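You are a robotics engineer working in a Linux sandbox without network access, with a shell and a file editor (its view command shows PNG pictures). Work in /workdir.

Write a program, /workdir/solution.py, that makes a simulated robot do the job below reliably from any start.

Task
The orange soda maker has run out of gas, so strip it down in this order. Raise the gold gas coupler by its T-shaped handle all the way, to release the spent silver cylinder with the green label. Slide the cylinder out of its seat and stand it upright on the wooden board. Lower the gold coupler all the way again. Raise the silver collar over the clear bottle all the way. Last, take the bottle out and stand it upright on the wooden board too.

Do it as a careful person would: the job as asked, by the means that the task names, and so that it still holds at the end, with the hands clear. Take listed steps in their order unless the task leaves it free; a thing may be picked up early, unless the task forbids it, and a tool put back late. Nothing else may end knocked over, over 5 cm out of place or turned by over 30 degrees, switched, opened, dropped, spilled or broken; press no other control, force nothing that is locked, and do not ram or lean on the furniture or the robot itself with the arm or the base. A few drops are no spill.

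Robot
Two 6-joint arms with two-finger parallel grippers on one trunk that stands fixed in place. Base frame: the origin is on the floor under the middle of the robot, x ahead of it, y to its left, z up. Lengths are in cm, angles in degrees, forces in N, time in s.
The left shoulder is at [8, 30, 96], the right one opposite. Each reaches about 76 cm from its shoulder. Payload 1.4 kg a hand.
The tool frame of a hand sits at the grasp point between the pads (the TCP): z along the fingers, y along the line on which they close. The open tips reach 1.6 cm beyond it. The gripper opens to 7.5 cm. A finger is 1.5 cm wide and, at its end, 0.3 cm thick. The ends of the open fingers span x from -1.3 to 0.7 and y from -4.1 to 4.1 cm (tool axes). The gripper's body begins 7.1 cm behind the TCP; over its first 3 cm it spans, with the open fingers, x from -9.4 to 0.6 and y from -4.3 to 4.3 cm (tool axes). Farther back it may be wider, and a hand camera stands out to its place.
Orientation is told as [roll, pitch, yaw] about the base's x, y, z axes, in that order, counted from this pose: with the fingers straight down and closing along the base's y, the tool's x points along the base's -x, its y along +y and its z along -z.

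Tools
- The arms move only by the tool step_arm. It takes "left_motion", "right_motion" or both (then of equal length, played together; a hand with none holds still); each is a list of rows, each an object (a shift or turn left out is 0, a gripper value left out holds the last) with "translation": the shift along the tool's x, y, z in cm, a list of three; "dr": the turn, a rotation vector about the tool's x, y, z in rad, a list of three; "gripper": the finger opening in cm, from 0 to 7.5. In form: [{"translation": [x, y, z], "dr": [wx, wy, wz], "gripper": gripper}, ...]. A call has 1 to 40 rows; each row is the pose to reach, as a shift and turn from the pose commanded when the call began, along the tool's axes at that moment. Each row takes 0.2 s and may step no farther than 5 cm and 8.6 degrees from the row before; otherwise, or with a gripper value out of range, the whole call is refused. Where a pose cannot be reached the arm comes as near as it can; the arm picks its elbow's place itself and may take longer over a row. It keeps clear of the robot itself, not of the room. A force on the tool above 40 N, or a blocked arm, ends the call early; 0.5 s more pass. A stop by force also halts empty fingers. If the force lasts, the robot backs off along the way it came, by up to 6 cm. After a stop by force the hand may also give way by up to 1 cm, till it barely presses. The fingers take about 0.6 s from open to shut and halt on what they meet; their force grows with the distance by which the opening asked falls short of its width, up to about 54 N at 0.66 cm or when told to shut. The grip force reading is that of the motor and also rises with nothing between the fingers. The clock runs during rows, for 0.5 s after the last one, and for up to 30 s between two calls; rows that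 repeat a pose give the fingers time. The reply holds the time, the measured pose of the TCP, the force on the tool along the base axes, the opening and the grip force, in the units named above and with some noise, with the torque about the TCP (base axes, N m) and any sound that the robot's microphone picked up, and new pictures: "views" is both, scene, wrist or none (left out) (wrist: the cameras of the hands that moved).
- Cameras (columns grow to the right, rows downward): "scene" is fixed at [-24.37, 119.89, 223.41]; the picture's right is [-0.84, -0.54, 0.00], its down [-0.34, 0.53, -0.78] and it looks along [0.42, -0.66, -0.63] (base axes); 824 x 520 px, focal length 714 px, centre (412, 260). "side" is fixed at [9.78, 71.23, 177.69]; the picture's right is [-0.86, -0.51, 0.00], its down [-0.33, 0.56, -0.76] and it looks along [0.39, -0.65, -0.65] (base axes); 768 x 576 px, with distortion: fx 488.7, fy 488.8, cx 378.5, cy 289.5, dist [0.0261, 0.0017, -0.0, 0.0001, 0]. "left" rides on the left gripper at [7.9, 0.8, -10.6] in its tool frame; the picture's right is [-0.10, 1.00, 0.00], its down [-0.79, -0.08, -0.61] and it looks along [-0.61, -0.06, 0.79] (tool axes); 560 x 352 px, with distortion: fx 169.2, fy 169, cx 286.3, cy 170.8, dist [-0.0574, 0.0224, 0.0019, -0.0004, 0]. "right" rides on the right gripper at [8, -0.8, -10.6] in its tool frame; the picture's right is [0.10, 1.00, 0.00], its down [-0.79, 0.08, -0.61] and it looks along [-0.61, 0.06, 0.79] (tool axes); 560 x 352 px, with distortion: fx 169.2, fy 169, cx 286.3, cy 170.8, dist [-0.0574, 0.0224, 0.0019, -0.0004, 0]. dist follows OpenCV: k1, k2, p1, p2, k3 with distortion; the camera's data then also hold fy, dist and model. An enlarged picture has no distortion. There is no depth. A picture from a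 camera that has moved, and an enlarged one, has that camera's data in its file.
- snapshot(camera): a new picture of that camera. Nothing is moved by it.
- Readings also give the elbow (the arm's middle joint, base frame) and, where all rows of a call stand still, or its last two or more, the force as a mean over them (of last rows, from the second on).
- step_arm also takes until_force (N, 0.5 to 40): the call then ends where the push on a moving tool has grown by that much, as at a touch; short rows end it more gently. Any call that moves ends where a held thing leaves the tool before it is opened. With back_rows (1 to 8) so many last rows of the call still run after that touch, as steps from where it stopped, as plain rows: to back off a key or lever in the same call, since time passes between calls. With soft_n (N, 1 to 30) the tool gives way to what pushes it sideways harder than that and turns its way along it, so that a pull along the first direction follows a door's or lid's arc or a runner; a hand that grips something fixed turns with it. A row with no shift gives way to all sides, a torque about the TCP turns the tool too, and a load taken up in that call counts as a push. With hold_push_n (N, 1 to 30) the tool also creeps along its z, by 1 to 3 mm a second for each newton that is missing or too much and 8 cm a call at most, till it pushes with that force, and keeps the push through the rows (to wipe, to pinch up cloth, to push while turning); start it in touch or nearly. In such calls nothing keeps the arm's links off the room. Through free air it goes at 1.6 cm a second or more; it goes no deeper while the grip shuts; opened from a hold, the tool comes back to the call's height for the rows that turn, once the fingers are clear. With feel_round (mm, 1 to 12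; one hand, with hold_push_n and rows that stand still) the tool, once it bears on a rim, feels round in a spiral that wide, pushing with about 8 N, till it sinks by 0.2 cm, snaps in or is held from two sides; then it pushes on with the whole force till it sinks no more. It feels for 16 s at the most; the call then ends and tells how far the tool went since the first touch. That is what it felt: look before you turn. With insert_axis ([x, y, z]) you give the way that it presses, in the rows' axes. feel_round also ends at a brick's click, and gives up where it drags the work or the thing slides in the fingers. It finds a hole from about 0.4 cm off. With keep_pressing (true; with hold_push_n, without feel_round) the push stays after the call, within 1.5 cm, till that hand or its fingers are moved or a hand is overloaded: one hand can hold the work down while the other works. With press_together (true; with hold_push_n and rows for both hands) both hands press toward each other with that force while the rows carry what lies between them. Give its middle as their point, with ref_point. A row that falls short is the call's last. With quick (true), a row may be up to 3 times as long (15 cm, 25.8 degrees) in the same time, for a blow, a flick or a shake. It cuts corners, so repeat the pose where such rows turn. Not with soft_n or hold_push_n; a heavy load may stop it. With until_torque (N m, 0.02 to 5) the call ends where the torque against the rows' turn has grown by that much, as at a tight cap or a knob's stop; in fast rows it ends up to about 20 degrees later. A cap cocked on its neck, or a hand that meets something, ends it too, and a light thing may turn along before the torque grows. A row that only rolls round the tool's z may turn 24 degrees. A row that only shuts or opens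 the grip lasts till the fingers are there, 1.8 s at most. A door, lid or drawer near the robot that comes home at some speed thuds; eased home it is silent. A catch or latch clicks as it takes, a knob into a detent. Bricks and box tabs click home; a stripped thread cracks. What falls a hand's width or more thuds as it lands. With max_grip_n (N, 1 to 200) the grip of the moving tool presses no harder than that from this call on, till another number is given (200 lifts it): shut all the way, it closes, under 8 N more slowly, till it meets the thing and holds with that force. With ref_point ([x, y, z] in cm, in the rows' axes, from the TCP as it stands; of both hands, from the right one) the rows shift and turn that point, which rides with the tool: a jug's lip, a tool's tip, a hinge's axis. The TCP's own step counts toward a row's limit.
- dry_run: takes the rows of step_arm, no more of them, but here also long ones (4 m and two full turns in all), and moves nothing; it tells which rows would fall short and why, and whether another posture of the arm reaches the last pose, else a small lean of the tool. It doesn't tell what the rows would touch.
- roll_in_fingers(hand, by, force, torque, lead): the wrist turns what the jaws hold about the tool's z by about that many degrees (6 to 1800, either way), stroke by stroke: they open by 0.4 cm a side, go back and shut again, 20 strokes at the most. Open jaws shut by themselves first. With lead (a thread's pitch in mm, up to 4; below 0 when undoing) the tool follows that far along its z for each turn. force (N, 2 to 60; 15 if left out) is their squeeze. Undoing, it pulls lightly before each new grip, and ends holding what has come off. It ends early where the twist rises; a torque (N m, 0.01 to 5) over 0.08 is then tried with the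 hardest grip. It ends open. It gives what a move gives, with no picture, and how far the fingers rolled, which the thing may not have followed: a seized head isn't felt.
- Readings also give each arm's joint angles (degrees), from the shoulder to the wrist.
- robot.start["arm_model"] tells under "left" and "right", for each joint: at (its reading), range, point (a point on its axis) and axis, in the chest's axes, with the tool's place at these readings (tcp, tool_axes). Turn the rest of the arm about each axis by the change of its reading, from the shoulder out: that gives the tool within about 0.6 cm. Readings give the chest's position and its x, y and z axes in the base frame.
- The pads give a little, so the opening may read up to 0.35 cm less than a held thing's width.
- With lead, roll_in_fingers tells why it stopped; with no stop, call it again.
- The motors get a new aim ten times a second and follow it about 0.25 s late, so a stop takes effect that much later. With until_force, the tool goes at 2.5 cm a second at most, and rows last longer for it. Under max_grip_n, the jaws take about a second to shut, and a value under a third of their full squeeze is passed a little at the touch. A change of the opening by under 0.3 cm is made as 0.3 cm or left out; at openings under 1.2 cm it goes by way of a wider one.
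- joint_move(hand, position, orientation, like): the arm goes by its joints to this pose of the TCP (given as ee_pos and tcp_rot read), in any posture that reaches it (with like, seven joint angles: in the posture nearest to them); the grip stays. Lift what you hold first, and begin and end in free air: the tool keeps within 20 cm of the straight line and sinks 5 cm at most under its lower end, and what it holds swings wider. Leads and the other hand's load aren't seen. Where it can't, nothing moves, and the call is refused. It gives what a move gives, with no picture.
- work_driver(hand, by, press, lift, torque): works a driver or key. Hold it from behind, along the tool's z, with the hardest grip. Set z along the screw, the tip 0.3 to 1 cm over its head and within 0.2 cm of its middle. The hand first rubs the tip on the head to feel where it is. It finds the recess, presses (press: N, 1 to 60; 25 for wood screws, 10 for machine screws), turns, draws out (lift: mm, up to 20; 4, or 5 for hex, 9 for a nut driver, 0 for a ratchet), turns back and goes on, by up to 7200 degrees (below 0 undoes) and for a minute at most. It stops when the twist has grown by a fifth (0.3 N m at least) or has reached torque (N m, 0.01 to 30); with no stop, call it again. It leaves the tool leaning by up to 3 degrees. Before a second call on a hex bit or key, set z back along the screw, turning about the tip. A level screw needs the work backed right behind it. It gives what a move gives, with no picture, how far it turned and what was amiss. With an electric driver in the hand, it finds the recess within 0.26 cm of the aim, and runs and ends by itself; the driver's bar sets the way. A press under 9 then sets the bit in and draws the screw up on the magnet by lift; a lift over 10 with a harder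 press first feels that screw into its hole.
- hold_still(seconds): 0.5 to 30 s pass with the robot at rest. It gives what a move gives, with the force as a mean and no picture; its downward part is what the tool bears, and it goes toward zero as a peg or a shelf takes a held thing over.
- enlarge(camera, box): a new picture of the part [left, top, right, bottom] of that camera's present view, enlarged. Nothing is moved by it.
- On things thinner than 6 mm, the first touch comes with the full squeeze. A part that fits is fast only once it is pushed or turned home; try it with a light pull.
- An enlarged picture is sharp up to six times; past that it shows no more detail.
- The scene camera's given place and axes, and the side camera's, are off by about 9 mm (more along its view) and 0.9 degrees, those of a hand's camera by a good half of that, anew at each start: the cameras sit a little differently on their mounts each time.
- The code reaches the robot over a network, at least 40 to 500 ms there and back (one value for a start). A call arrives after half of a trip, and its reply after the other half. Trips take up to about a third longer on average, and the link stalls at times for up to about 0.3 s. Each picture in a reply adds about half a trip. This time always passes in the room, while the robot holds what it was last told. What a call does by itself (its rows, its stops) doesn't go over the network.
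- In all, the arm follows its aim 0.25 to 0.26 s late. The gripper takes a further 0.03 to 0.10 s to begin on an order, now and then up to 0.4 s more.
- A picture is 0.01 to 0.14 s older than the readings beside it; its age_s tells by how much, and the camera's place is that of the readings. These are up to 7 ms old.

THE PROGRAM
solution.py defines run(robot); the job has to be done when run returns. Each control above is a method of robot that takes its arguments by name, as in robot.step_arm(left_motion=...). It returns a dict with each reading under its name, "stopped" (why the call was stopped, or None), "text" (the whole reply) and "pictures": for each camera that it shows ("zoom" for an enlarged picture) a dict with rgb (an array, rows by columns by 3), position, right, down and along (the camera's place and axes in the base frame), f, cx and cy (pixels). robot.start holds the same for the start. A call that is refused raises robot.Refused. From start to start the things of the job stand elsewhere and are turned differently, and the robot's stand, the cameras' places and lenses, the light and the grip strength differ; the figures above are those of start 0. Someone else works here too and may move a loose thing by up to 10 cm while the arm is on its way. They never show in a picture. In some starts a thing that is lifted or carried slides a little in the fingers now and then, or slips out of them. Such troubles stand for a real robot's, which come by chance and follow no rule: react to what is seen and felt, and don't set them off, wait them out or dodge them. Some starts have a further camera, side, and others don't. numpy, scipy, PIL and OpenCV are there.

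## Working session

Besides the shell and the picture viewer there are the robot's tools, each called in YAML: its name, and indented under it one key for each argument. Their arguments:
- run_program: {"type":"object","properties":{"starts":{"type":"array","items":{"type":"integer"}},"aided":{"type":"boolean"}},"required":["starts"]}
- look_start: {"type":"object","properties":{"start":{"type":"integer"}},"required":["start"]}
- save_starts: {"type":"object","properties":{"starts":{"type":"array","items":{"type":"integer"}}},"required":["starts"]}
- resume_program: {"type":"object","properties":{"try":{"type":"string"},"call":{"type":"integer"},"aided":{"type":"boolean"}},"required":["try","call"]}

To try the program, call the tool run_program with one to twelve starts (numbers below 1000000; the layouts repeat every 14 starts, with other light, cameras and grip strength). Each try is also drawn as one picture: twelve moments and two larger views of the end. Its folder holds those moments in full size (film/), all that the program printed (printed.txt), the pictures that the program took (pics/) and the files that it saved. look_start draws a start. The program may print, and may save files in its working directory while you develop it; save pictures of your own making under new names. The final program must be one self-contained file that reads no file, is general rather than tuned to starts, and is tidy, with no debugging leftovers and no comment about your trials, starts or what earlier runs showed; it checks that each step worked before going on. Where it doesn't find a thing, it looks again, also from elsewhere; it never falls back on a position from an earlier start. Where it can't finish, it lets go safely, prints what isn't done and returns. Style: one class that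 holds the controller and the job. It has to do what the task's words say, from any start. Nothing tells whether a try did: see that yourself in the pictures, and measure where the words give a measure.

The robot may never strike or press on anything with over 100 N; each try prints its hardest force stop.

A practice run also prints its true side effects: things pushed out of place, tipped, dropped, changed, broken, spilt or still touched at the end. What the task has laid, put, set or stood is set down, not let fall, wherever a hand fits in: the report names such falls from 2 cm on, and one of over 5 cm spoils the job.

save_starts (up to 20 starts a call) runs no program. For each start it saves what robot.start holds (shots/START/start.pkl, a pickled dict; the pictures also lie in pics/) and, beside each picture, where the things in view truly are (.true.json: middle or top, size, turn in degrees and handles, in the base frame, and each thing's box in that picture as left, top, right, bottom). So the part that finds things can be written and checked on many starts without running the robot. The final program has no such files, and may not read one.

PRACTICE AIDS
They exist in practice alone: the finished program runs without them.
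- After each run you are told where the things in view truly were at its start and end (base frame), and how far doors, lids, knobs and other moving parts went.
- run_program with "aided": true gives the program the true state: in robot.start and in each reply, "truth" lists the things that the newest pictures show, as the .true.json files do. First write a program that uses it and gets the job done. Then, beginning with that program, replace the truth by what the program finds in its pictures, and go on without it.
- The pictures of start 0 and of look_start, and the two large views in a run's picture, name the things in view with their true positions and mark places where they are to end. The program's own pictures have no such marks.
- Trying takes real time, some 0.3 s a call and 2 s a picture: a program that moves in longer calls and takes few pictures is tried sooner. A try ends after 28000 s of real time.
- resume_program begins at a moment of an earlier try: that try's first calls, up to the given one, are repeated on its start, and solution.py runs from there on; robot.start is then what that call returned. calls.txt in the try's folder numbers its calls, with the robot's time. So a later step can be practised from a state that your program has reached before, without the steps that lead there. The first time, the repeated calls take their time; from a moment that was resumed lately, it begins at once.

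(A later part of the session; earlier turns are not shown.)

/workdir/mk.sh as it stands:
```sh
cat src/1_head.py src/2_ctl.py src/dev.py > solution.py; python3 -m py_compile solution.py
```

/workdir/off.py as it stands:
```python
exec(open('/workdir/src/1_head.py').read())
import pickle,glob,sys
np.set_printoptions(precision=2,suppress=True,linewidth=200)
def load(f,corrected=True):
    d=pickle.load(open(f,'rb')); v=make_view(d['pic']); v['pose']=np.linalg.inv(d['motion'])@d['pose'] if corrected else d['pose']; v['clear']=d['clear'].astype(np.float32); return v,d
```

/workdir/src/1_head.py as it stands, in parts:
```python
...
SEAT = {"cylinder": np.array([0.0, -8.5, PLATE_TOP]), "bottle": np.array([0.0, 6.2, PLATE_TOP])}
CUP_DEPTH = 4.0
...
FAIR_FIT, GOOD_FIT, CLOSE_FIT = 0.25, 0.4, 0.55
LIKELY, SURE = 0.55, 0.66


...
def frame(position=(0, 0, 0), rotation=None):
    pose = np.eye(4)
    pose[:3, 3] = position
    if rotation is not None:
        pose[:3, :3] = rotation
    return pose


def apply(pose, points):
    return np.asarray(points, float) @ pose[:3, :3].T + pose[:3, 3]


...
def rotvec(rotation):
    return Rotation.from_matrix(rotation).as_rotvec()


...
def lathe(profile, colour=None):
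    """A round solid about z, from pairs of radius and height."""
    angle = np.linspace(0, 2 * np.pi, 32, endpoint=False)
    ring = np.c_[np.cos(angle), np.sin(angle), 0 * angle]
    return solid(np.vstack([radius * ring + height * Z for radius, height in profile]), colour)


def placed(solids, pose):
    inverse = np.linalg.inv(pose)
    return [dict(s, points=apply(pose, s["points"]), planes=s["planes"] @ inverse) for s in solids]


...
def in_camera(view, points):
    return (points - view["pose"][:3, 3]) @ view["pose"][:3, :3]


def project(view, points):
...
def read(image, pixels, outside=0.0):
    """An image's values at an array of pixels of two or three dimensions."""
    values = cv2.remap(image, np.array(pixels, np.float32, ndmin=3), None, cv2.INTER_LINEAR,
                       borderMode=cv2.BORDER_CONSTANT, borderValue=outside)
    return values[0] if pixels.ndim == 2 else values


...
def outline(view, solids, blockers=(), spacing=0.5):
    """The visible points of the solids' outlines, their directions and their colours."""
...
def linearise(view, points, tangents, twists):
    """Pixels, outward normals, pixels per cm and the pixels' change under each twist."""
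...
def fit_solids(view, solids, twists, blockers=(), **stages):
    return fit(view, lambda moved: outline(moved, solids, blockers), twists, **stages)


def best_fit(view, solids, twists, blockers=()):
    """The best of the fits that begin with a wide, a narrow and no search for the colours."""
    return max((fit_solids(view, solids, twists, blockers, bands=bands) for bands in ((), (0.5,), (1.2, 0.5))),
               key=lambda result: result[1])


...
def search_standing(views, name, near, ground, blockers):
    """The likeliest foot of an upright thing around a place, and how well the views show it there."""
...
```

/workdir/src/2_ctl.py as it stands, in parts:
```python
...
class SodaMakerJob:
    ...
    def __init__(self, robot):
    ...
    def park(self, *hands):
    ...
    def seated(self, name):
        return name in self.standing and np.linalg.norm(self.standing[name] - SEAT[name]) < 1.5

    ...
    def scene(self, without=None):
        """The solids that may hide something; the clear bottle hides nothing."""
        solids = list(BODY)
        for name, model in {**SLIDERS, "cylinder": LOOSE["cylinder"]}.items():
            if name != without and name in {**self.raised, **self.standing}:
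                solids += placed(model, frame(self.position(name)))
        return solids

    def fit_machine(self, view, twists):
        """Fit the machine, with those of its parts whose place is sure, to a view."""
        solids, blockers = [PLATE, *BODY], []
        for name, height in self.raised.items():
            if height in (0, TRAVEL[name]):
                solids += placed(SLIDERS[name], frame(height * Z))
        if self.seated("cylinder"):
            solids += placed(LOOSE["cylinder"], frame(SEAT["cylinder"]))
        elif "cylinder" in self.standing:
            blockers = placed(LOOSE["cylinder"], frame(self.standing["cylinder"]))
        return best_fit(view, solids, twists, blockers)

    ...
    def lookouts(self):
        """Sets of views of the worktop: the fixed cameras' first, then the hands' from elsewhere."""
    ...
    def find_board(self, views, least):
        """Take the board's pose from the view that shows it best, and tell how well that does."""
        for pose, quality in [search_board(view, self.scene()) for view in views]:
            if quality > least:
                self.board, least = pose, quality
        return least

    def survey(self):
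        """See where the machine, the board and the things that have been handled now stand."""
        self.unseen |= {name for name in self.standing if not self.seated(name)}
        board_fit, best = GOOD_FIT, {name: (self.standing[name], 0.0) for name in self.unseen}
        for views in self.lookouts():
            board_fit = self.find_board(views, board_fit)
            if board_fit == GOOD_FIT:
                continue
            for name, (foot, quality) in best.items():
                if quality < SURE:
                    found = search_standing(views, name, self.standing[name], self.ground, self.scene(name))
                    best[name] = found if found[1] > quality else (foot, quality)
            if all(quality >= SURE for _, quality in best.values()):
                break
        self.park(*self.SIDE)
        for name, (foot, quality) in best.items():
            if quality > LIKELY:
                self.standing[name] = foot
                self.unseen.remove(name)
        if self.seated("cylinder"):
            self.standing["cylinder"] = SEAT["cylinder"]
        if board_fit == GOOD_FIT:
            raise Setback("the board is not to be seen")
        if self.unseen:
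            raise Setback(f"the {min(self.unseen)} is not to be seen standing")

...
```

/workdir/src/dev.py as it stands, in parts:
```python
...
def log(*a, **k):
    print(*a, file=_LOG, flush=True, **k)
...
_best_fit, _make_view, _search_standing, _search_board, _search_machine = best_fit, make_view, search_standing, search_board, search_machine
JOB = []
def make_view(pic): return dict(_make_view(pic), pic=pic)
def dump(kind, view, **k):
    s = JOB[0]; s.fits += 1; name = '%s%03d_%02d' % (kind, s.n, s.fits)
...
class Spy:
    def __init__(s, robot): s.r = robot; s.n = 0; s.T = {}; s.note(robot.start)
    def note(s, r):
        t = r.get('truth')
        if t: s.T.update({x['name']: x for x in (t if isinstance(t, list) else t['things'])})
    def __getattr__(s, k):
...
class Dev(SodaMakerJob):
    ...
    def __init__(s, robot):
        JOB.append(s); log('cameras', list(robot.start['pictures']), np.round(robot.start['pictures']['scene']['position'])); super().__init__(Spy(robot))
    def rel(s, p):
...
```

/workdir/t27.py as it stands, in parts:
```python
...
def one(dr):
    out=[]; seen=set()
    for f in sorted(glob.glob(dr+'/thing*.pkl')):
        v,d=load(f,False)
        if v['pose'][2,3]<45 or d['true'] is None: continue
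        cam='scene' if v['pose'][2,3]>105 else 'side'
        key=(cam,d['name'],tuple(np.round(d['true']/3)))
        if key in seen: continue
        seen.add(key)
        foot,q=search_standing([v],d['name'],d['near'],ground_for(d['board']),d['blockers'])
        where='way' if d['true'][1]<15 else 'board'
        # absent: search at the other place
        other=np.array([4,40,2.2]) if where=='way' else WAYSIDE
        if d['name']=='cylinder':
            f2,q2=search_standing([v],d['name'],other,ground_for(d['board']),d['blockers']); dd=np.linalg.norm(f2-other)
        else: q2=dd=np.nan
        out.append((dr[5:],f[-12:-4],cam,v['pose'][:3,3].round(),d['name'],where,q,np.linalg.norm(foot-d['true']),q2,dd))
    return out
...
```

```bash
cd /workdir && ls runs/028_start26/fit12*.jpg runs/028_start23/fit1[23]*.jpg; cat mont.py; python3 mont.py a.png 2 0.8 runs/028_start26/fit124_50.jpg runs/028_start26/fit126_51.jpg runs/028_start26/fit128_52.jpg runs/028_start23/fit129_51.jpg
```

```text
runs/028_start23/fit120_43.jpg
runs/028_start23/fit122_44.jpg
runs/028_start23/fit123_45.jpg
runs/028_start23/fit126_50.jpg
runs/028_start23/fit129_51.jpg
runs/028_start23/fit131_52.jpg
runs/028_start23/fit138_53.jpg
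runs/028_start26/fit120_45.jpg
runs/028_start26/fit123_50.jpg
runs/028_start26/fit126_51.jpg
runs/028_start26/fit128_52.jpg
import sys
from PIL import Image
def mont(files,out,cols=2,scale=1.0):
    ims=[Image.open(f).convert('RGB') for f in files]
    if scale!=1: ims=[i.resize((int(i.width*scale),int(i.height*scale)),Image.LANCZOS) for i in ims]
    w=max(i.width for i in ims);h=max(i.height for i in ims)
    W=Image.new('RGB',(w*cols,h*((len(ims)+cols-1)//cols)))
    for k,i in enumerate(ims): W.paste(i,((k%cols)*w,(k//cols)*h))
    W.save(out)
if __name__=='__main__':
    mont(sys.argv[4:],sys.argv[1],int(sys.argv[2]),float(sys.argv[3]))Traceback (most recent call last):
  File "/workdir/mont.py", line 11, in <module>
    mont(sys.argv[4:],sys.argv[1],int(sys.argv[2]),float(sys.argv[3]))
    ~~~~^^^^^^^^^^^^^^^^^^^^^^^^^^^^^^^^^^^^^^^^^^^^^^^^^^^^^^^^^^^^^^
  File "/workdir/mont.py", line 4, in mont
    ims=[Image.open(f).convert('RGB') for f in files]
         ~~~~~~~~~~^^^
    fp = builtins.open(filename, "rb")
FileNotFoundError: [Errno 2] No such file or directory: 'runs/028_start26/fit124_50.jpg'
```

```bash
cd /workdir && python3 mont.py a.png 2 0.8 runs/028_start26/fit123_50.jpg runs/028_start26/fit126_51.jpg runs/028_start26/fit128_52.jpg runs/028_start23/fit129_51.jpg
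```

```text
(no output)
```

View /workdir/a.png

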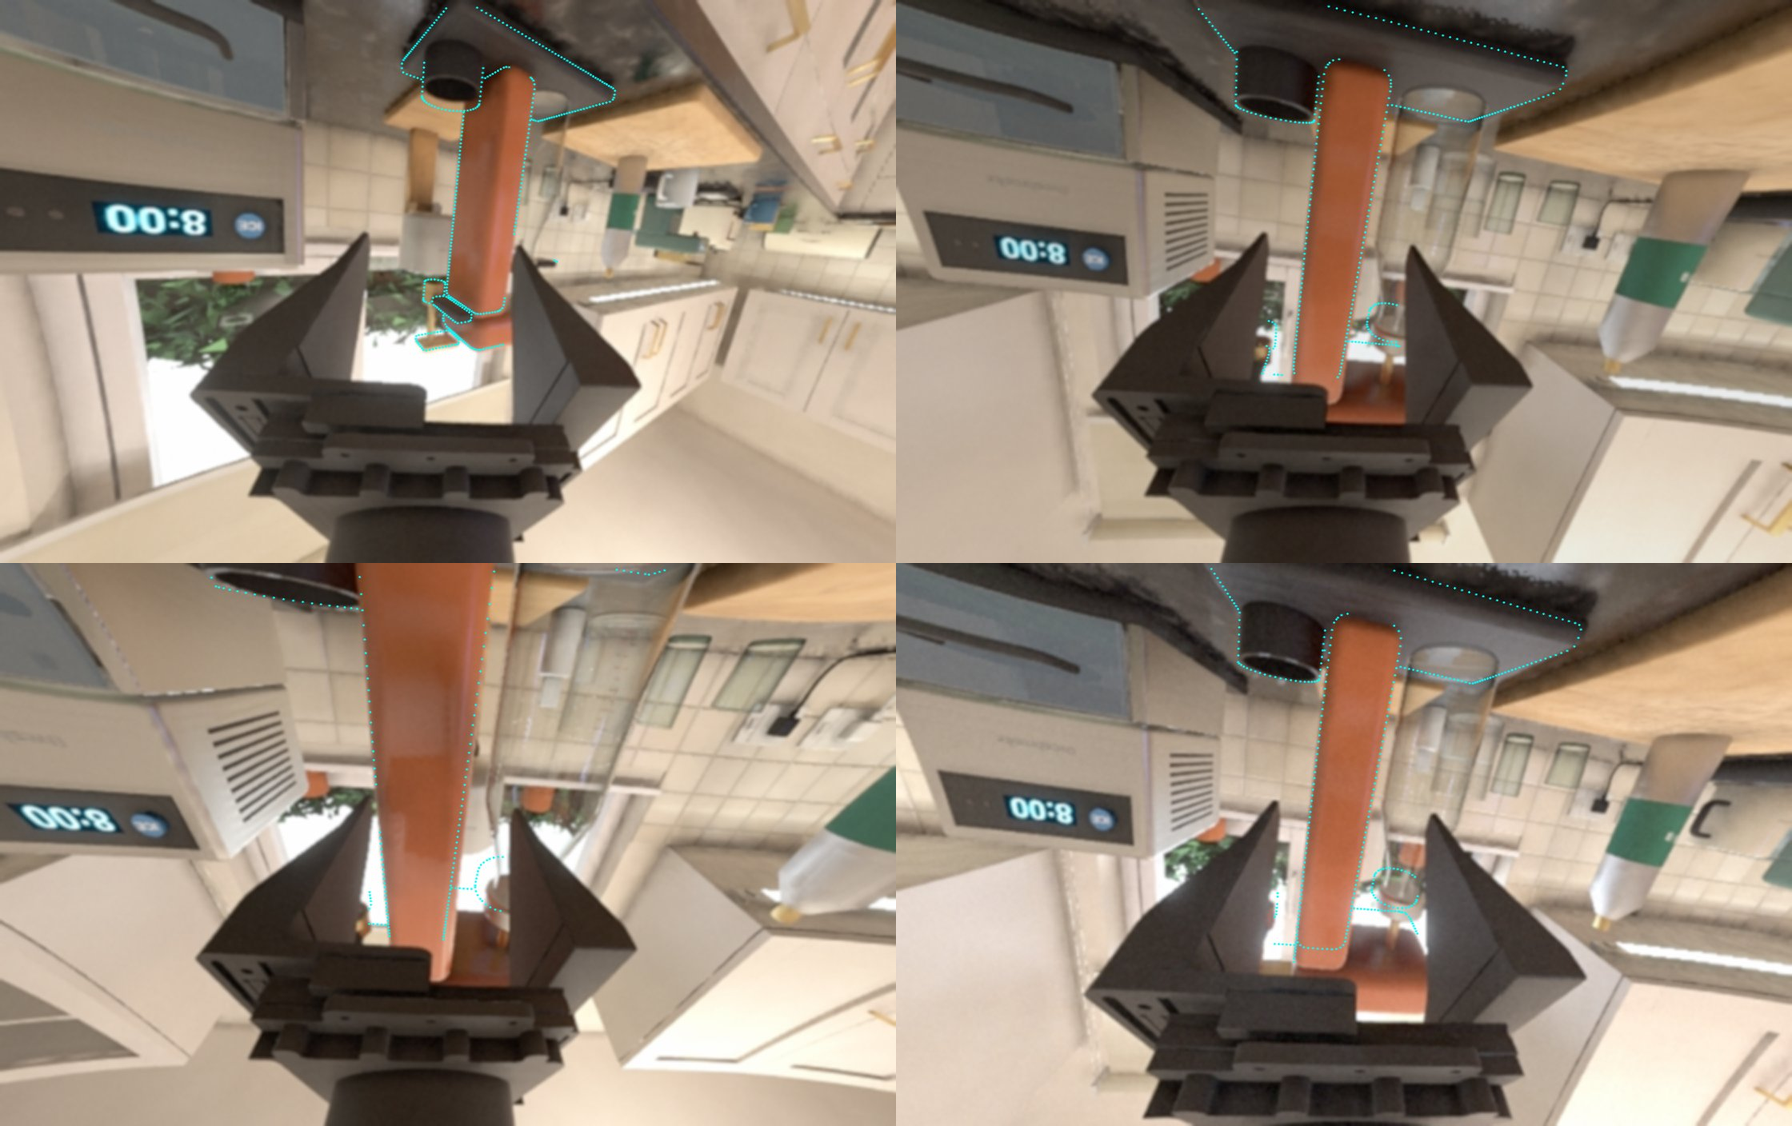

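```bash
cd /workdir && cat > t28.py <<'E'
exec(open('off.py').read())
def draw(view, solids, txt=''):
    im = np.clip(np.exp(view['log']) - 15, 0, 255); im = (255 * (im / 255) ** .7).astype(np.uint8)
    im = cv2.resize(im, None, fx=2, fy=2, interpolation=cv2.INTER_CUBIC)
    P = outline(view, solids)[0]
    for u, v in (project(view, P) * 2 + .5): cv2.circle(im, (int(u * 16), int(v * 16)), 14, (0, 255, 255), -1, cv2.LINE_AA, 4)
    im=np.ascontiguousarray(im[:560,300:860]); cv2.putText(im,txt,(5,550),0,.6,(255,255,0),2)
    return im
rows=[]
for f in sys.argv[1:]:
    v,d=load(f,False); ims=[draw(v,d['solids'],'prior')]
    for b in ((),(1.2,.5)):
        m,s=fit_solids(v,d['solids'],d['twists'],d['blockers'],bands=b)
        ims.append(draw(v,placed(d['solids'],m),'%s %.2f %s'%(b,s,np.degrees(rotvec(m[:3,:3])).round(1))))
    rows.append(np.hstack(ims))
cv2.imwrite('a.png',np.vstack(rows)[:,:,::-1])
E
python3 t28.py runs/028_start26/fit126_51.pkl runs/028_start23/fit129_51.pkl
```

```text
(no output)
```

View /workdir/a.png

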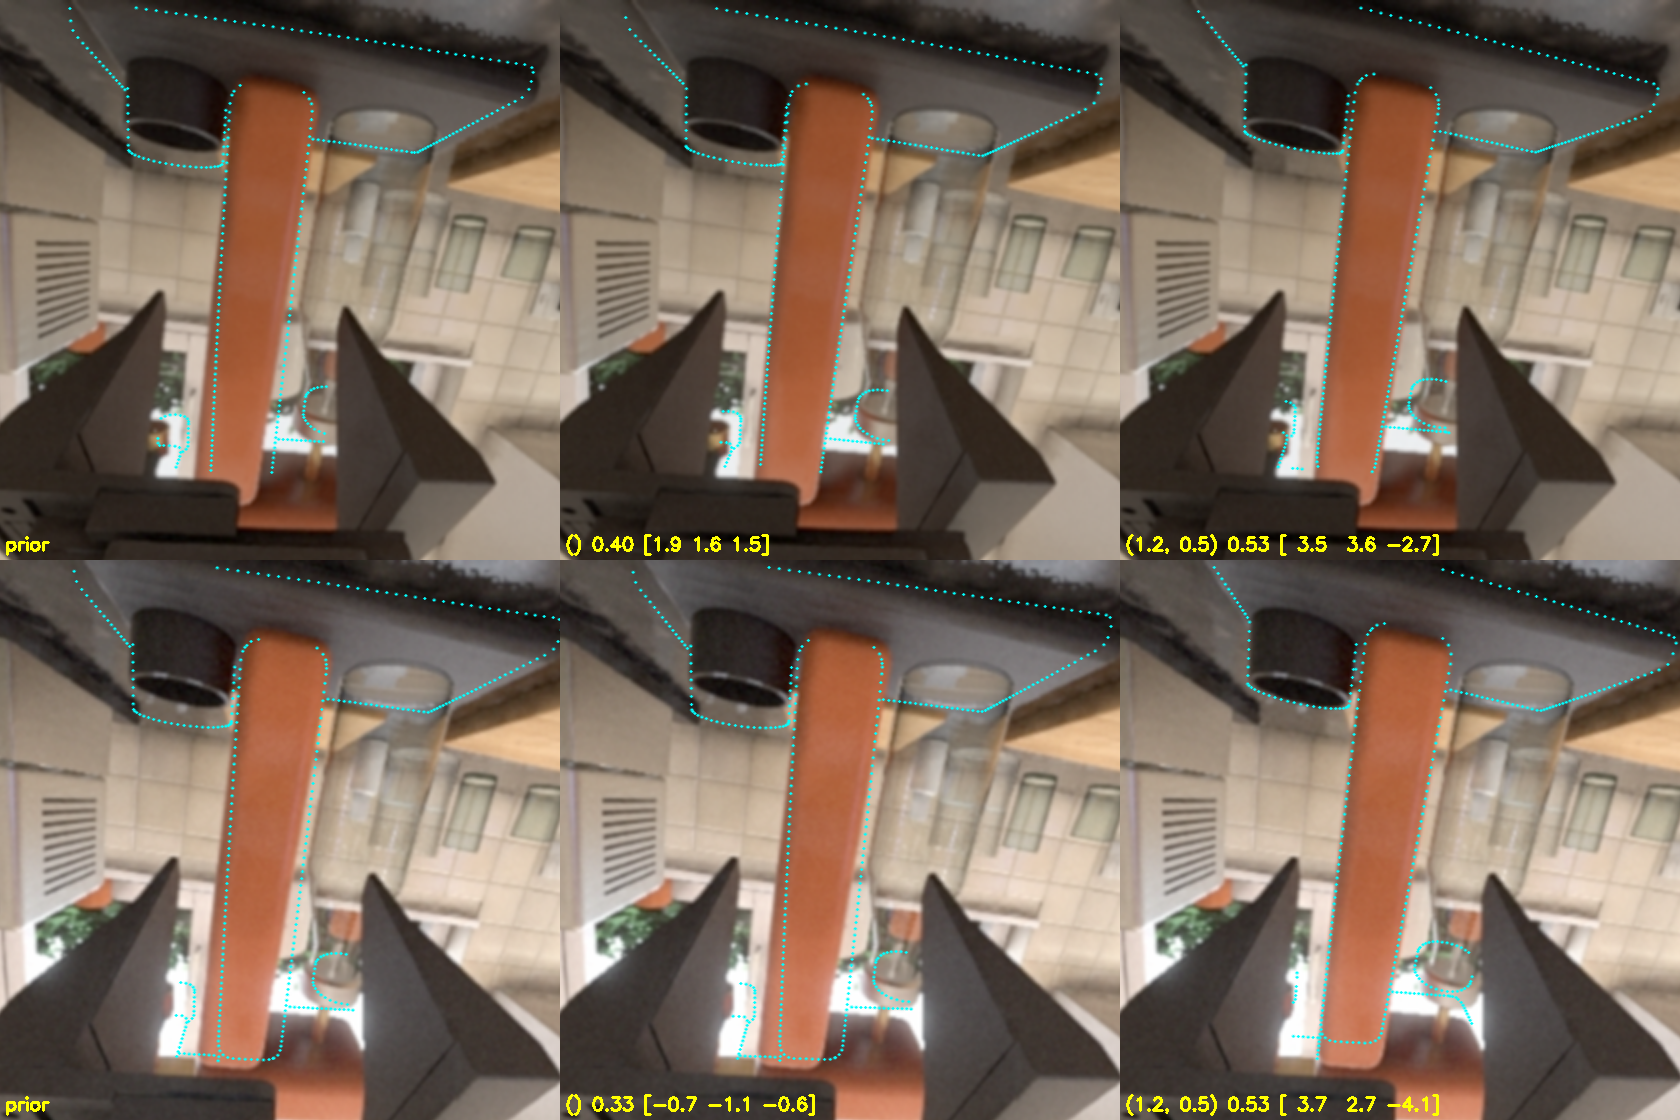

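```bash
cd /workdir && cat > t29.py <<'E'
exec(open('off.py').read())
import re
res=[]
for dr in sorted(glob.glob('runs/028*')):
    L=open(dr+'/log.txt').read().split('\n')
    idx=[i for i,l in enumerate(L) if l.startswith('>> grasp right column') or l.startswith('>> grasp left collar')]
    for i in idx[:2]:
        f=[re.match(r'\s+(fit\S+)',l) for l in L[:i]]; f=[m[1] for m in f if m][-1]
        v,d=load(dr+'/'+f+'.pkl')
        sol=[s for s in d['solids'] if not (abs(s['points'][:,2].max()-5.6)<.01)]
        m,s=fit_solids(v,sol,d['twists'],d['blockers'],bands=())
        v['pose']=np.linalg.inv(m)@v['pose']
        best=[]
        for h in np.arange(2.2,4.6,.1):
            for r in (3.2,3.3,3.4,3.5):
                cup=placed([lathe([(r,0),(r,h)])],frame(SEAT['cylinder']))
                P,T,C=outline(v,cup,sol,spacing=.2)
                top=P[:,2]>1.6+h-.02
                if top.sum()<8: continue
                px,nn,sc,_=linearise(v,P[top],T[top],[])
                st=np.linalg.norm(read(v['log'],px+nn)-read(v['log'],px-nn),axis=1).mean()
                best.append((st,h,r))
        if best:
            b=[x for x in best if x[2]==3.4]
            print(dr[5:],f,v['pose'][:3,3].round(),'share %.2f'%s,'h %.1f'%max(b)[1], 'st %.2f'%max(b)[0])
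E
python3 t29.py; grep -n CUP_DEPTH src/1_head.py src/2_ctl.py; cat shots/0/*/*side*.true.json 2>/dev/null | head -5; ls shots/0
```

```text
028_start17 fit148_59 [-32. -25.  17.] share 0.48 h 2.8 st 1.30
028_start17 fit161_62 [-33.  22.  18.] share 0.60 h 3.3 st 0.56
028_start18 fit124_50 [-32. -27.  18.] share 0.60 h 2.6 st 1.57
028_start18 fit136_53 [-32.  22.  18.] share 0.70 h 4.4 st 0.95
028_start19 fit127_50 [-32. -27.  17.] share 0.61 h 2.6 st 1.41
028_start19 fit139_59 [-33. -26.  17.] share 0.61 h 2.6 st 1.40
028_start20 fit130_50 [-30. -27.  15.] share 0.54 h 3.0 st 1.47
028_start20 fit142_53 [-33.  22.  18.] share 0.64 h 4.2 st 0.85
028_start23 fit126_50 [-30. -26.  16.] share 0.59 h 2.6 st 1.57
028_start23 fit138_53 [-33.  22.  18.] share 0.65 h 4.5 st 0.93
028_start24 fit131_50 [-31. -26.  15.] share 0.57 h 2.7 st 1.40
028_start24 fit143_53 [-32.  22.  17.] share 0.66 h 4.3 st 0.93
028_start26 fit123_50 [-31. -24.  18.] share 0.57 h 2.8 st 1.34
028_start26 fit135_53 [-32.  22.  17.] share 0.66 h 4.5 st 1.03
028_start27 fit126_50 [-30. -27.  17.] share 0.58 h 2.6 st 1.09
028_start27 fit138_53 [-32.  22.  18.] share 0.65 h 4.5 st 0.99
028_start28 fit125_50 [-31. -27.  18.] share 0.61 h 2.7 st 1.31
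028_start28 fit137_53 [-32.  21.  17.] share 0.67 h 4.5 st 1.01
028_start29 fit143_71 [-32. -26.  17.] share 0.57 h 3.2 st 1.56
028_start29 fit156_74 [-33.  23.  17.] share 0.62 h 3.0 st 0.74
028_start30 fit127_50 [-31. -27.  17.] share 0.63 h 2.6 st 1.22
028_start30 fit139_53 [-33.  22.  18.] share 0.62 h 4.5 st 0.95
028_start31 fit123_50 [-31. -27.  19.] share 0.53 h 3.0 st 1.00
028_start31 fit138_53 [-32.  23.  17.] share 0.67 h 4.3 st 1.01
src/1_head.py:24:CUP_DEPTH = 4.0
src/1_head.py:169:        *placed([lathe([(3.38, 0.0), (3.38, CUP_DEPTH)])], frame(SEAT["cylinder"]))]
{"time_s": 0.0, "things": [{"name": "gas coupler", "centre": [60.7, -12.5, 121.3], "handles": [[56.6, -12.5, 120.8]], "moves": "slides", "axis": [0.0, 0.0, 1.0], "now": -0.0, "shut_open": [0.0, 5.2], "box": [361, 170, 395, 213]}, {"name": "gas cylinder", "centre": [63.0, -12.5, 106.2], "size": [5.8, 5.8, 27.2], "yaw": 180.0, "tilt": 0, "foot_top_z": [92.6, 119.8], "box": [369, 213, 376, 291]}, {"name": "wooden board", "centre": [61.5, 29.6, 92.1], "size": [36.0, 25.0, 2.2], "yaw": 94.0, "tilt": 0, "foot_top_z": [91.0, 93.2], "box": [155, 334, 325, 516]}, {"name": "soda maker collar", "centre": [63.0, 3.4, 116.6], "handles": [[63.0, 8.3, 116.3]], "moves": "slides", "axis": [0.0, 0.0, -1.0], "now": 4.5, "shut_open": [0.0, 4.5], "box": [301, 236, 340, 269]}, {"name": "soda bottle", "centre": [63.0, 2.2, 103.8], "size": [8.0, 7.8, 22.5], "yaw": 180.0, "tilt": 0, "foot_top_z": [92.6, 115.1], "box": [313, 256, 350, 338]}, {"name": "dish cloth", "centre": [58.2, -48.2, 91.1], "corners": [[48.3, -57.1, 91.1], [67.1, -57.7, 91.1], [67.6, -39.1, 91.1], [48.8, -38.4, 91.1]], "top_z": 91.6, "own_corners": [[48.8, -38.4, 91.1], [48.3, -57.1, 91.1], [67.1, -57.7, 91.1], [67.6, -39.1, 91.1]], "lies_open": 1.0, "box":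 [399, 217, 480, 261]}, {"name": "cutlery drawer", "centre": [70.7, 28.0, 77.1], "handles": [[46.9, 28.0, 78.9]], "moves": "slides", "axis": [-1.0, 0.0, 0.0], "now": 0.0, "shut_open": [0.0, 41.0], "box": [233, 403, 377, 581]}, {"name": "candle drawer", "centre": [70.4, -37.0, 76.9], "handles": [[46.9, -37.0, 78.9]], "moves": "slides", "axis": [-1.0, 0.0, 0.0], "now": 0.0, "shut_open": [0.0, 41.0], "box": [388, 227, 493, 363]}, {"name": "ice drawer", "centre": [73.0, -38.0, 95.5], "handles": [[64.4, -38.0, 98.0]], "moves": "slides", "axis": [-1.0, 0.0, 0.0], "now": 0.0, "shut_open": [0.0, 14.0], "box": [379, 203, 415, 256]}, {"name": "ice button", "centre": [67.5, -32.0, 113.0], "handles": [[67.3, -32.0, 113.0]], "moves": "slides", "axis": [1.0, 0.0, 0.0], "now": -0.0, "shut_open": [0.0, 0.2], "box": [385, 186, 391, 195]}, {"name": "milk jug", "centre": [65.3, 57.1, 96.0], "size": [11.8, 8.1, 10.0], "yaw": -80.0, "tilt": 0, "foot_top_z": [91.0, 101.0], "handles": [[66.2, 52.0, 96.6]], "box": [87, 467, 161, 552]}, {"name": "soda maker", "centre": [63.0, -4.0, 109.5], "size": [14.0, 25.0, 37.0], "yaw": 180.0, "tilt": 0, "foot_top_z": [91.0, 128.0], "box": [293, 167, 395, 357]}, {"name": "wrapping drawer", "centre": [70.7, 28.0, 61.2], "handles": [[46.9, 28.0, 63.0]], "moves": "slides", "axis": [-1.0, 0.0, 0.0], "now": 0.0, "shut_open": [0.0, 41.0], "box": [251, 407, 377, 581]}, {"name": "ice maker", "centre": [84.0, -38.0, 104.5], "size": [22.0, 32.0, 27.0], "yaw": -90.0, "tilt": 0, "foot_top_z": [91.0, 118.0], "box": [299, 137, 415, 264]}]}pics
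start.pkl
```

```bash
cd /workdir && cat > t30.py <<'E'
exec(open('off.py').read())
import re
def crop(view, solids, centre, half=9, size=560):
    c=project(view,np.array([centre]))[0]; sc=view['focal'][0]/in_camera(view,np.array([centre]))[0,2]; k=size/(2*half*sc)
    im = np.clip(np.exp(view['log']) - 15, 0, 255); im = (255 * (im / 255) ** .5).astype(np.uint8)
    M=np.array([[k,0,size/2-k*c[0]],[0,k,size/2-k*c[1]]]); im=cv2.warpAffine(im,M,(size,size),flags=cv2.INTER_CUBIC)
    for u,v in project(view,outline(view,solids)[0])@M[:,:2].T+M[:,2]: cv2.circle(im,(int(u*16),int(v*16)),14,(0,255,255),-1,cv2.LINE_AA,4)
    return im
ims=[]
for dr,fs in (('028_start23',['fit122_44','fit123_45','fit126_50']),('028_start17',None)):
    L=open('runs/'+dr+'/log.txt').read().split('\n')
    i=[i for i,l in enumerate(L) if l.startswith('>> grasp right column')][0]
    f=[re.match(r'\s+(fit\S+)',l) for l in L[:i]]; f=[m[1] for m in f if m][-3:]
    row_=[]
    for g in f:
        v,d=load('runs/%s/%s.pkl'%(dr,g)); row_.append(crop(v,d['solids'],[0,-6,4.])); print(g,v['pose'][:3,3])
    ims.append(np.hstack(row_))
cv2.imwrite('a.png',np.vstack(ims)[:,:,::-1])
E
python3 t30.py
```

```text
fit122_44 [-74.46 137.45 123.76]
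fit123_45 [-79.77 -67.68 101.09]
fit126_50 [-30.38 -25.63  16.04]
fit144_53 [-37.46  64.86  97.04]
fit145_54 [-57.5  -49.73  77.35]
fit148_59 [-32.46 -25.02  16.73]
```

View /workdir/a.png

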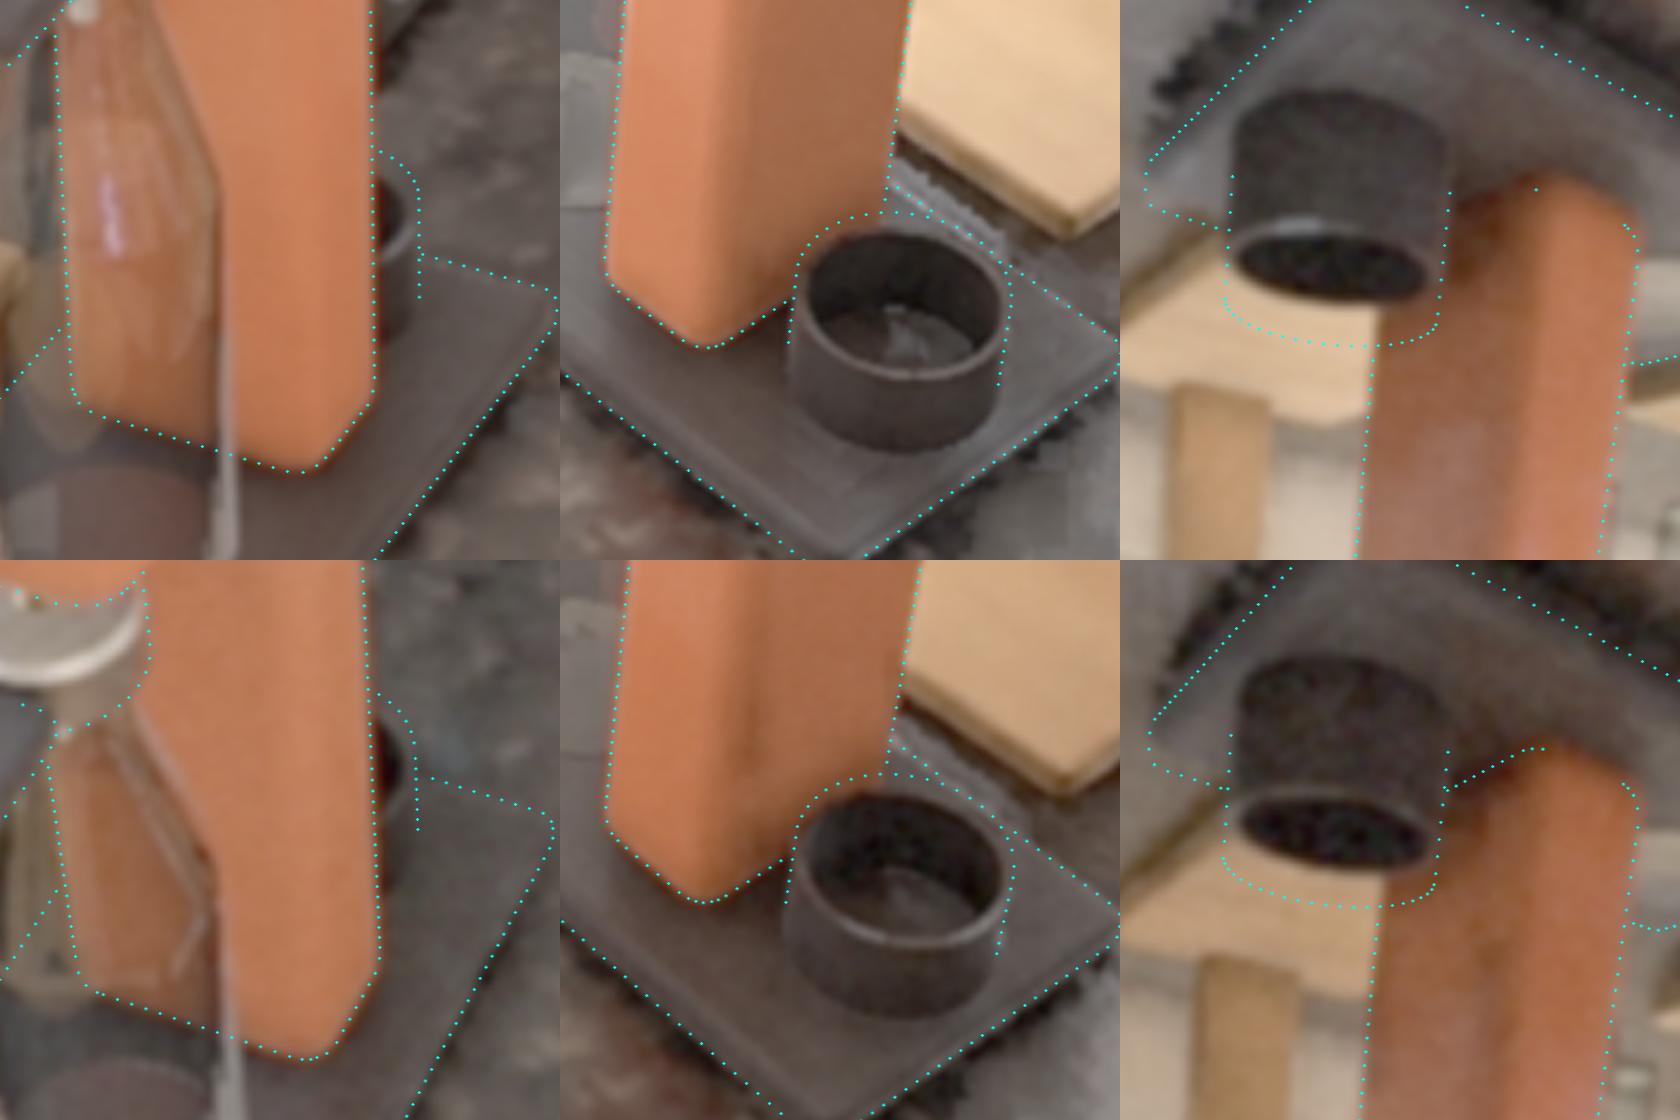

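```bash
cd /workdir && cat > t31.py <<'E'
exec(open('off.py').read())
import re
from multiprocessing import Pool
HS=(2.7,3.0,3.3,3.6,4.0)
def one(dr):
    L=open(dr+'/log.txt').read().split('\n'); out=[]
    i=[i for i,l in enumerate(L) if l.startswith('>> grasp right column')][0]
    fs=lambda LL:[m[1] for m in (re.match(r'\s+(fit\S+)',l) for l in LL) if m]
    for g in fs(L[:i])[-2:]+fs(L[i:])[:2]:
        v,d=load(dr+'/'+g+'.pkl',False); r=[]
        for h in HS:
            sol=[s if not (abs(s['points'][:,2].max()-5.6)<.01) else placed([lathe([(3.38,0),(3.38,h)])],frame(SEAT['cylinder']))[0] for s in d['solids']]
            m,s=best_fit(v,sol,d['twists'],d['blockers'])
            eye=v['pose'][:3,3]+13*v['pose'][:3,2]
            r.append([s,*(apply(m,eye)-eye),*np.degrees(rotvec(m[:3,:3]))])
        out.append(r)
    return out
if __name__=='__main__':
    R=np.array(Pool(2).map(one,sorted(glob.glob('runs/028*'))))
    for k,n in enumerate(('side','overview','look0','look1')):
        for j,h in enumerate(HS): print(n,h,'mean',R[:,k,j].mean(0),'sd',R[:,k,j,1:].std(0),'min share %.2f'%R[:,k,j,0].min())
E
time python3 t31.py
```

```text
side 2.7 mean [ 0.75 -0.   -0.37  0.16 -0.17  0.13  0.65] sd [0.87 0.61 0.52 0.58 0.42 0.56] min share 0.59
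side 3.0 mean [ 0.75 -0.01 -0.36  0.13 -0.2   0.12  0.65] sd [0.76 0.49 0.44 0.67 0.39 0.47] min share 0.59
side 3.3 mean [ 0.74 -0.02 -0.34  0.12 -0.18  0.12  0.62] sd [0.74 0.48 0.41 0.61 0.41 0.5 ] min share 0.58
side 3.6 mean [ 0.74 -0.05 -0.4   0.13 -0.19  0.12  0.66] sd [0.84 0.6  0.41 0.63 0.41 0.52] min share 0.59
side 4.0 mean [ 0.74 -0.01 -0.36  0.13 -0.19  0.12  0.64] sd [0.75 0.48 0.42 0.64 0.4  0.48] min share 0.59
overview 2.7 mean [ 0.61 -0.69  0.67  0.51 -0.42  0.58 -1.18] sd [0.59 0.32 0.87 0.73 1.02 0.88] min share 0.54
overview 3.0 mean [ 0.59 -0.93  0.4   0.35 -0.45  0.65 -1.03] sd [0.53 0.49 0.78 0.53 0.83 0.97] min share 0.54
overview 3.3 mean [ 0.6  -1.07  0.58  0.28 -0.31  0.6  -1.55] sd [0.55 0.44 0.76 0.5  0.81 0.77] min share 0.54
overview 3.6 mean [ 0.57 -0.81  0.67  0.54 -0.52  0.72 -1.33] sd [0.48 0.38 0.87 0.66 1.01 0.82] min share 0.51
overview 4.0 mean [ 0.57 -0.75  0.56  0.51 -0.55  0.65 -1.07] sd [0.49 0.46 0.86 0.61 0.99 1.05] min share 0.48
look0 2.7 mean [ 0.58  0.17 -0.08  0.23  2.83  1.9  -1.82] sd [0.39 0.36 0.37 1.   1.27 0.85] min share 0.48
look0 3.0 mean [ 0.59  0.12 -0.08  0.16  2.83  1.7  -1.8 ] sd [0.41 0.44 0.34 1.06 1.49 1.21] min share 0.49
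look0 3.3 mean [ 0.59 -0.01 -0.12  0.03  2.84  1.19 -1.59] sd [0.31 0.4  0.5  1.01 1.41 0.76] min share 0.43
look0 3.6 mean [ 0.59  0.06 -0.1   0.09  2.91  1.72 -1.67] sd [0.31 0.4  0.43 0.97 1.28 0.92] min share 0.46
look0 4.0 mean [ 0.56  0.22  0.04  0.12  2.88  2.1  -2.37] sd [0.45 0.5  0.49 1.06 1.67 1.84] min share 0.48
look1 2.7 mean [ 0.55 -0.54 -0.72  0.06 -0.02 -0.09 -0.47] sd [0.26 0.41 0.32 0.98 0.77 0.31] min share 0.41
look1 3.0 mean [ 0.57 -0.59 -0.72  0.02 -0.08 -0.32 -0.4 ] sd [0.28 0.41 0.28 0.98 0.94 0.36] min share 0.39
look1 3.3 mean [ 0.57 -0.66 -0.67  0.05 -0.23 -0.36 -0.33] sd [0.36 0.42 0.19 0.74 0.72 0.33] min share 0.42
look1 3.6 mean [ 0.56 -0.51 -0.74 -0.04  0.17 -0.31 -0.37] sd [0.31 0.42 0.27 0.98 1.02 0.25] min share 0.35
look1 4.0 mean [ 0.54 -0.48 -0.73 -0.04  0.16 -0.28 -0.45] sd [0.27 0.43 0.2  0.95 0.67 0.27] min share 0.35
real	1m2.174s
user	2m0.237s
sys	0m0.442s
```

```bash
cd /workdir && cat > t32.py <<'E'
exec(open('t28.py').read().split('rows=[]')[0])
rows=[]
for f in sys.argv[1:]:
    v,d=load(f,False)
    sol=[s if not (abs(s['points'][:,2].max()-5.6)<.01) else placed([lathe([(3.38,0),(3.38,3.3)])],frame(SEAT['cylinder']))[0] for s in d['solids']]
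    ims=[]
    m,s=best_fit(v,sol,d['twists'],d['blockers']); ims.append(draw(v,placed(sol,m),'all %.2f %s'%(s,np.degrees(rotvec(m[:3,:3])).round(1))))
    m,s=best_fit(v,sol[1:],d['twists'],d['blockers']); ims.append(draw(v,placed(sol,m),'no plate %.2f %s'%(s,np.degrees(rotvec(m[:3,:3])).round(1))))
    m,s=fit_solids(v,sol,d['twists'],d['blockers'],bands=(1.2,.5),windows=(1.2,1.0,.8,.6,.45,.3,.25)); ims.append(draw(v,placed(sol,m),'wide %.2f %s'%(s,np.degrees(rotvec(m[:3,:3])).round(1))))
    rows.append(np.hstack(ims))
cv2.imwrite('a.png',np.vstack(rows)[:,:,::-1])
E
python3 t32.py runs/028_start26/fit126_51.pkl runs/028_start23/fit129_51.pkl
```

```text
(no output)
```

View /workdir/a.png

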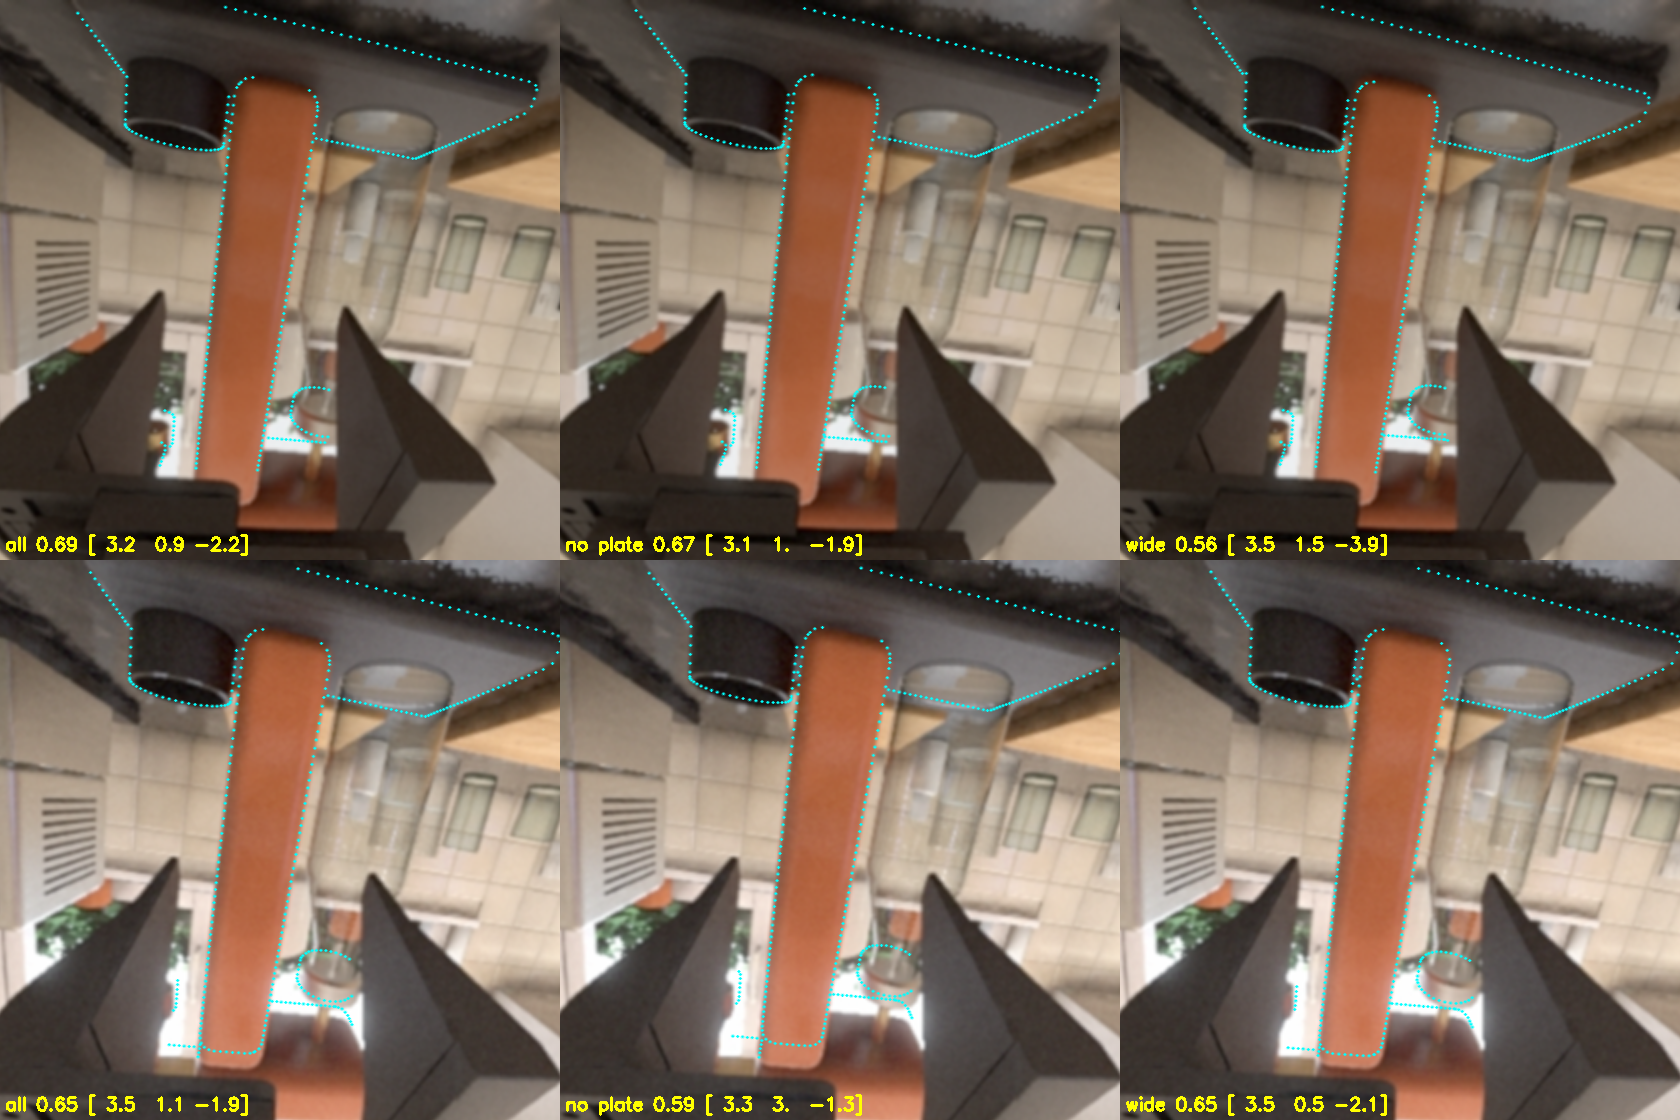

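```bash
cd /workdir && cp src/2_ctl.py src/2_ctl_v5.py && cp src/1_head.py src/1_head_v5.py && python3 - <<'E'
h=open('src/1_head.py').read()
h=h.replace("CUP_DEPTH = 4.0\n","").replace("(3.38, CUP_DEPTH)","(3.38, 3.3)")
h=h.replace("LIKELY, SURE = 0.55, 0.66\n","LIKELY, SURE = 0.53, 0.66\n")
open('src/1_head.py','w').write(h)
c=open('src/2_ctl.py').read()
old=c[c.index("        board_fit, best = GOOD_FIT, {name"):c.index("        if self.seated(\"cylinder\"):\n            self.standing[\"cylinder\"] = SEAT")]
new='''        board_fit = GOOD_FIT
        for attempt, views in enumerate(self.lookouts()):
            board_fit = self.find_board(views, board_fit)
            if board_fit == GOOD_FIT:
                continue
            for name in sorted(self.unseen):
                foot, quality = search_standing(views, name, self.standing[name], self.ground, self.scene(name))
                if quality > (SURE if attempt else LIKELY):
                    self.standing[name] = foot
                    self.unseen.remove(name)
            if not self.unseen:
                break
        self.park(*self.SIDE)
'''
c=c.replace(old,new)
open('src/2_ctl.py','w').write(c)
d=open('src/dev.py').read()
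d=d.replace("    def __init__(s, robot): s.r = robot; s.n = 0; s.T = {}; s.note(robot.start)\n",
"""    def __init__(s, robot):
        s.r = robot; s.n = 0; s.T = {}; s.note(robot.start); s.start = dict(robot.start)
        if HIDE_SIDE: s.start['pictures'] = {k: v for k, v in robot.start['pictures'].items() if k != 'side'}
""")
d=d.replace("JOB = []\n","JOB = []\nHIDE_SIDE = True\n")
d=d.replace("JOB.append(s); log('cameras', list(robot.start['pictures'])","JOB.append(s); log('cameras', list(Spy(robot).start['pictures'])")
open('src/dev.py','w').write(d)
E
sh mk.sh; python3 -c "import ast;ast.parse(open('solution.py').read())"; grep -n "def survey" -A28 src/2_ctl.py
```

```text
434:    def survey(self):
435-        """See where the machine, the board and the things that have been handled now stand."""
436-        self.unseen |= {name for name in self.standing if not self.seated(name)}
437-        board_fit = GOOD_FIT
438-        for attempt, views in enumerate(self.lookouts()):
439-            board_fit = self.find_board(views, board_fit)
440-            if board_fit == GOOD_FIT:
441-                continue
442-            for name in sorted(self.unseen):
443-                foot, quality = search_standing(views, name, self.standing[name], self.ground, self.scene(name))
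444-                if quality > (SURE if attempt else LIKELY):
445-                    self.standing[name] = foot
446-                    self.unseen.remove(name)
447-            if not self.unseen:
448-                break
449-        self.park(*self.SIDE)
450-        if self.seated("cylinder"):
451-            self.standing["cylinder"] = SEAT["cylinder"]
452-        if board_fit == GOOD_FIT:
453-            raise Setback("the board is not to be seen")
454-        if self.unseen:
455-            raise Setback(f"the {min(self.unseen)} is not to be seen standing")
456-
457-    # ------------------------------------------------------------ the sliders
458-
459-    def grasp(self, hand, name, grip, way):
460-        """Go in along a way, stopping to look, and shut the fingers with a grip told from the thing."""
461-        self.set_fingers(hand, OPENING[name][0])
462-        for (distance, dip), doubt in zip(STOPS[name], (1.0, 0.4)):
```

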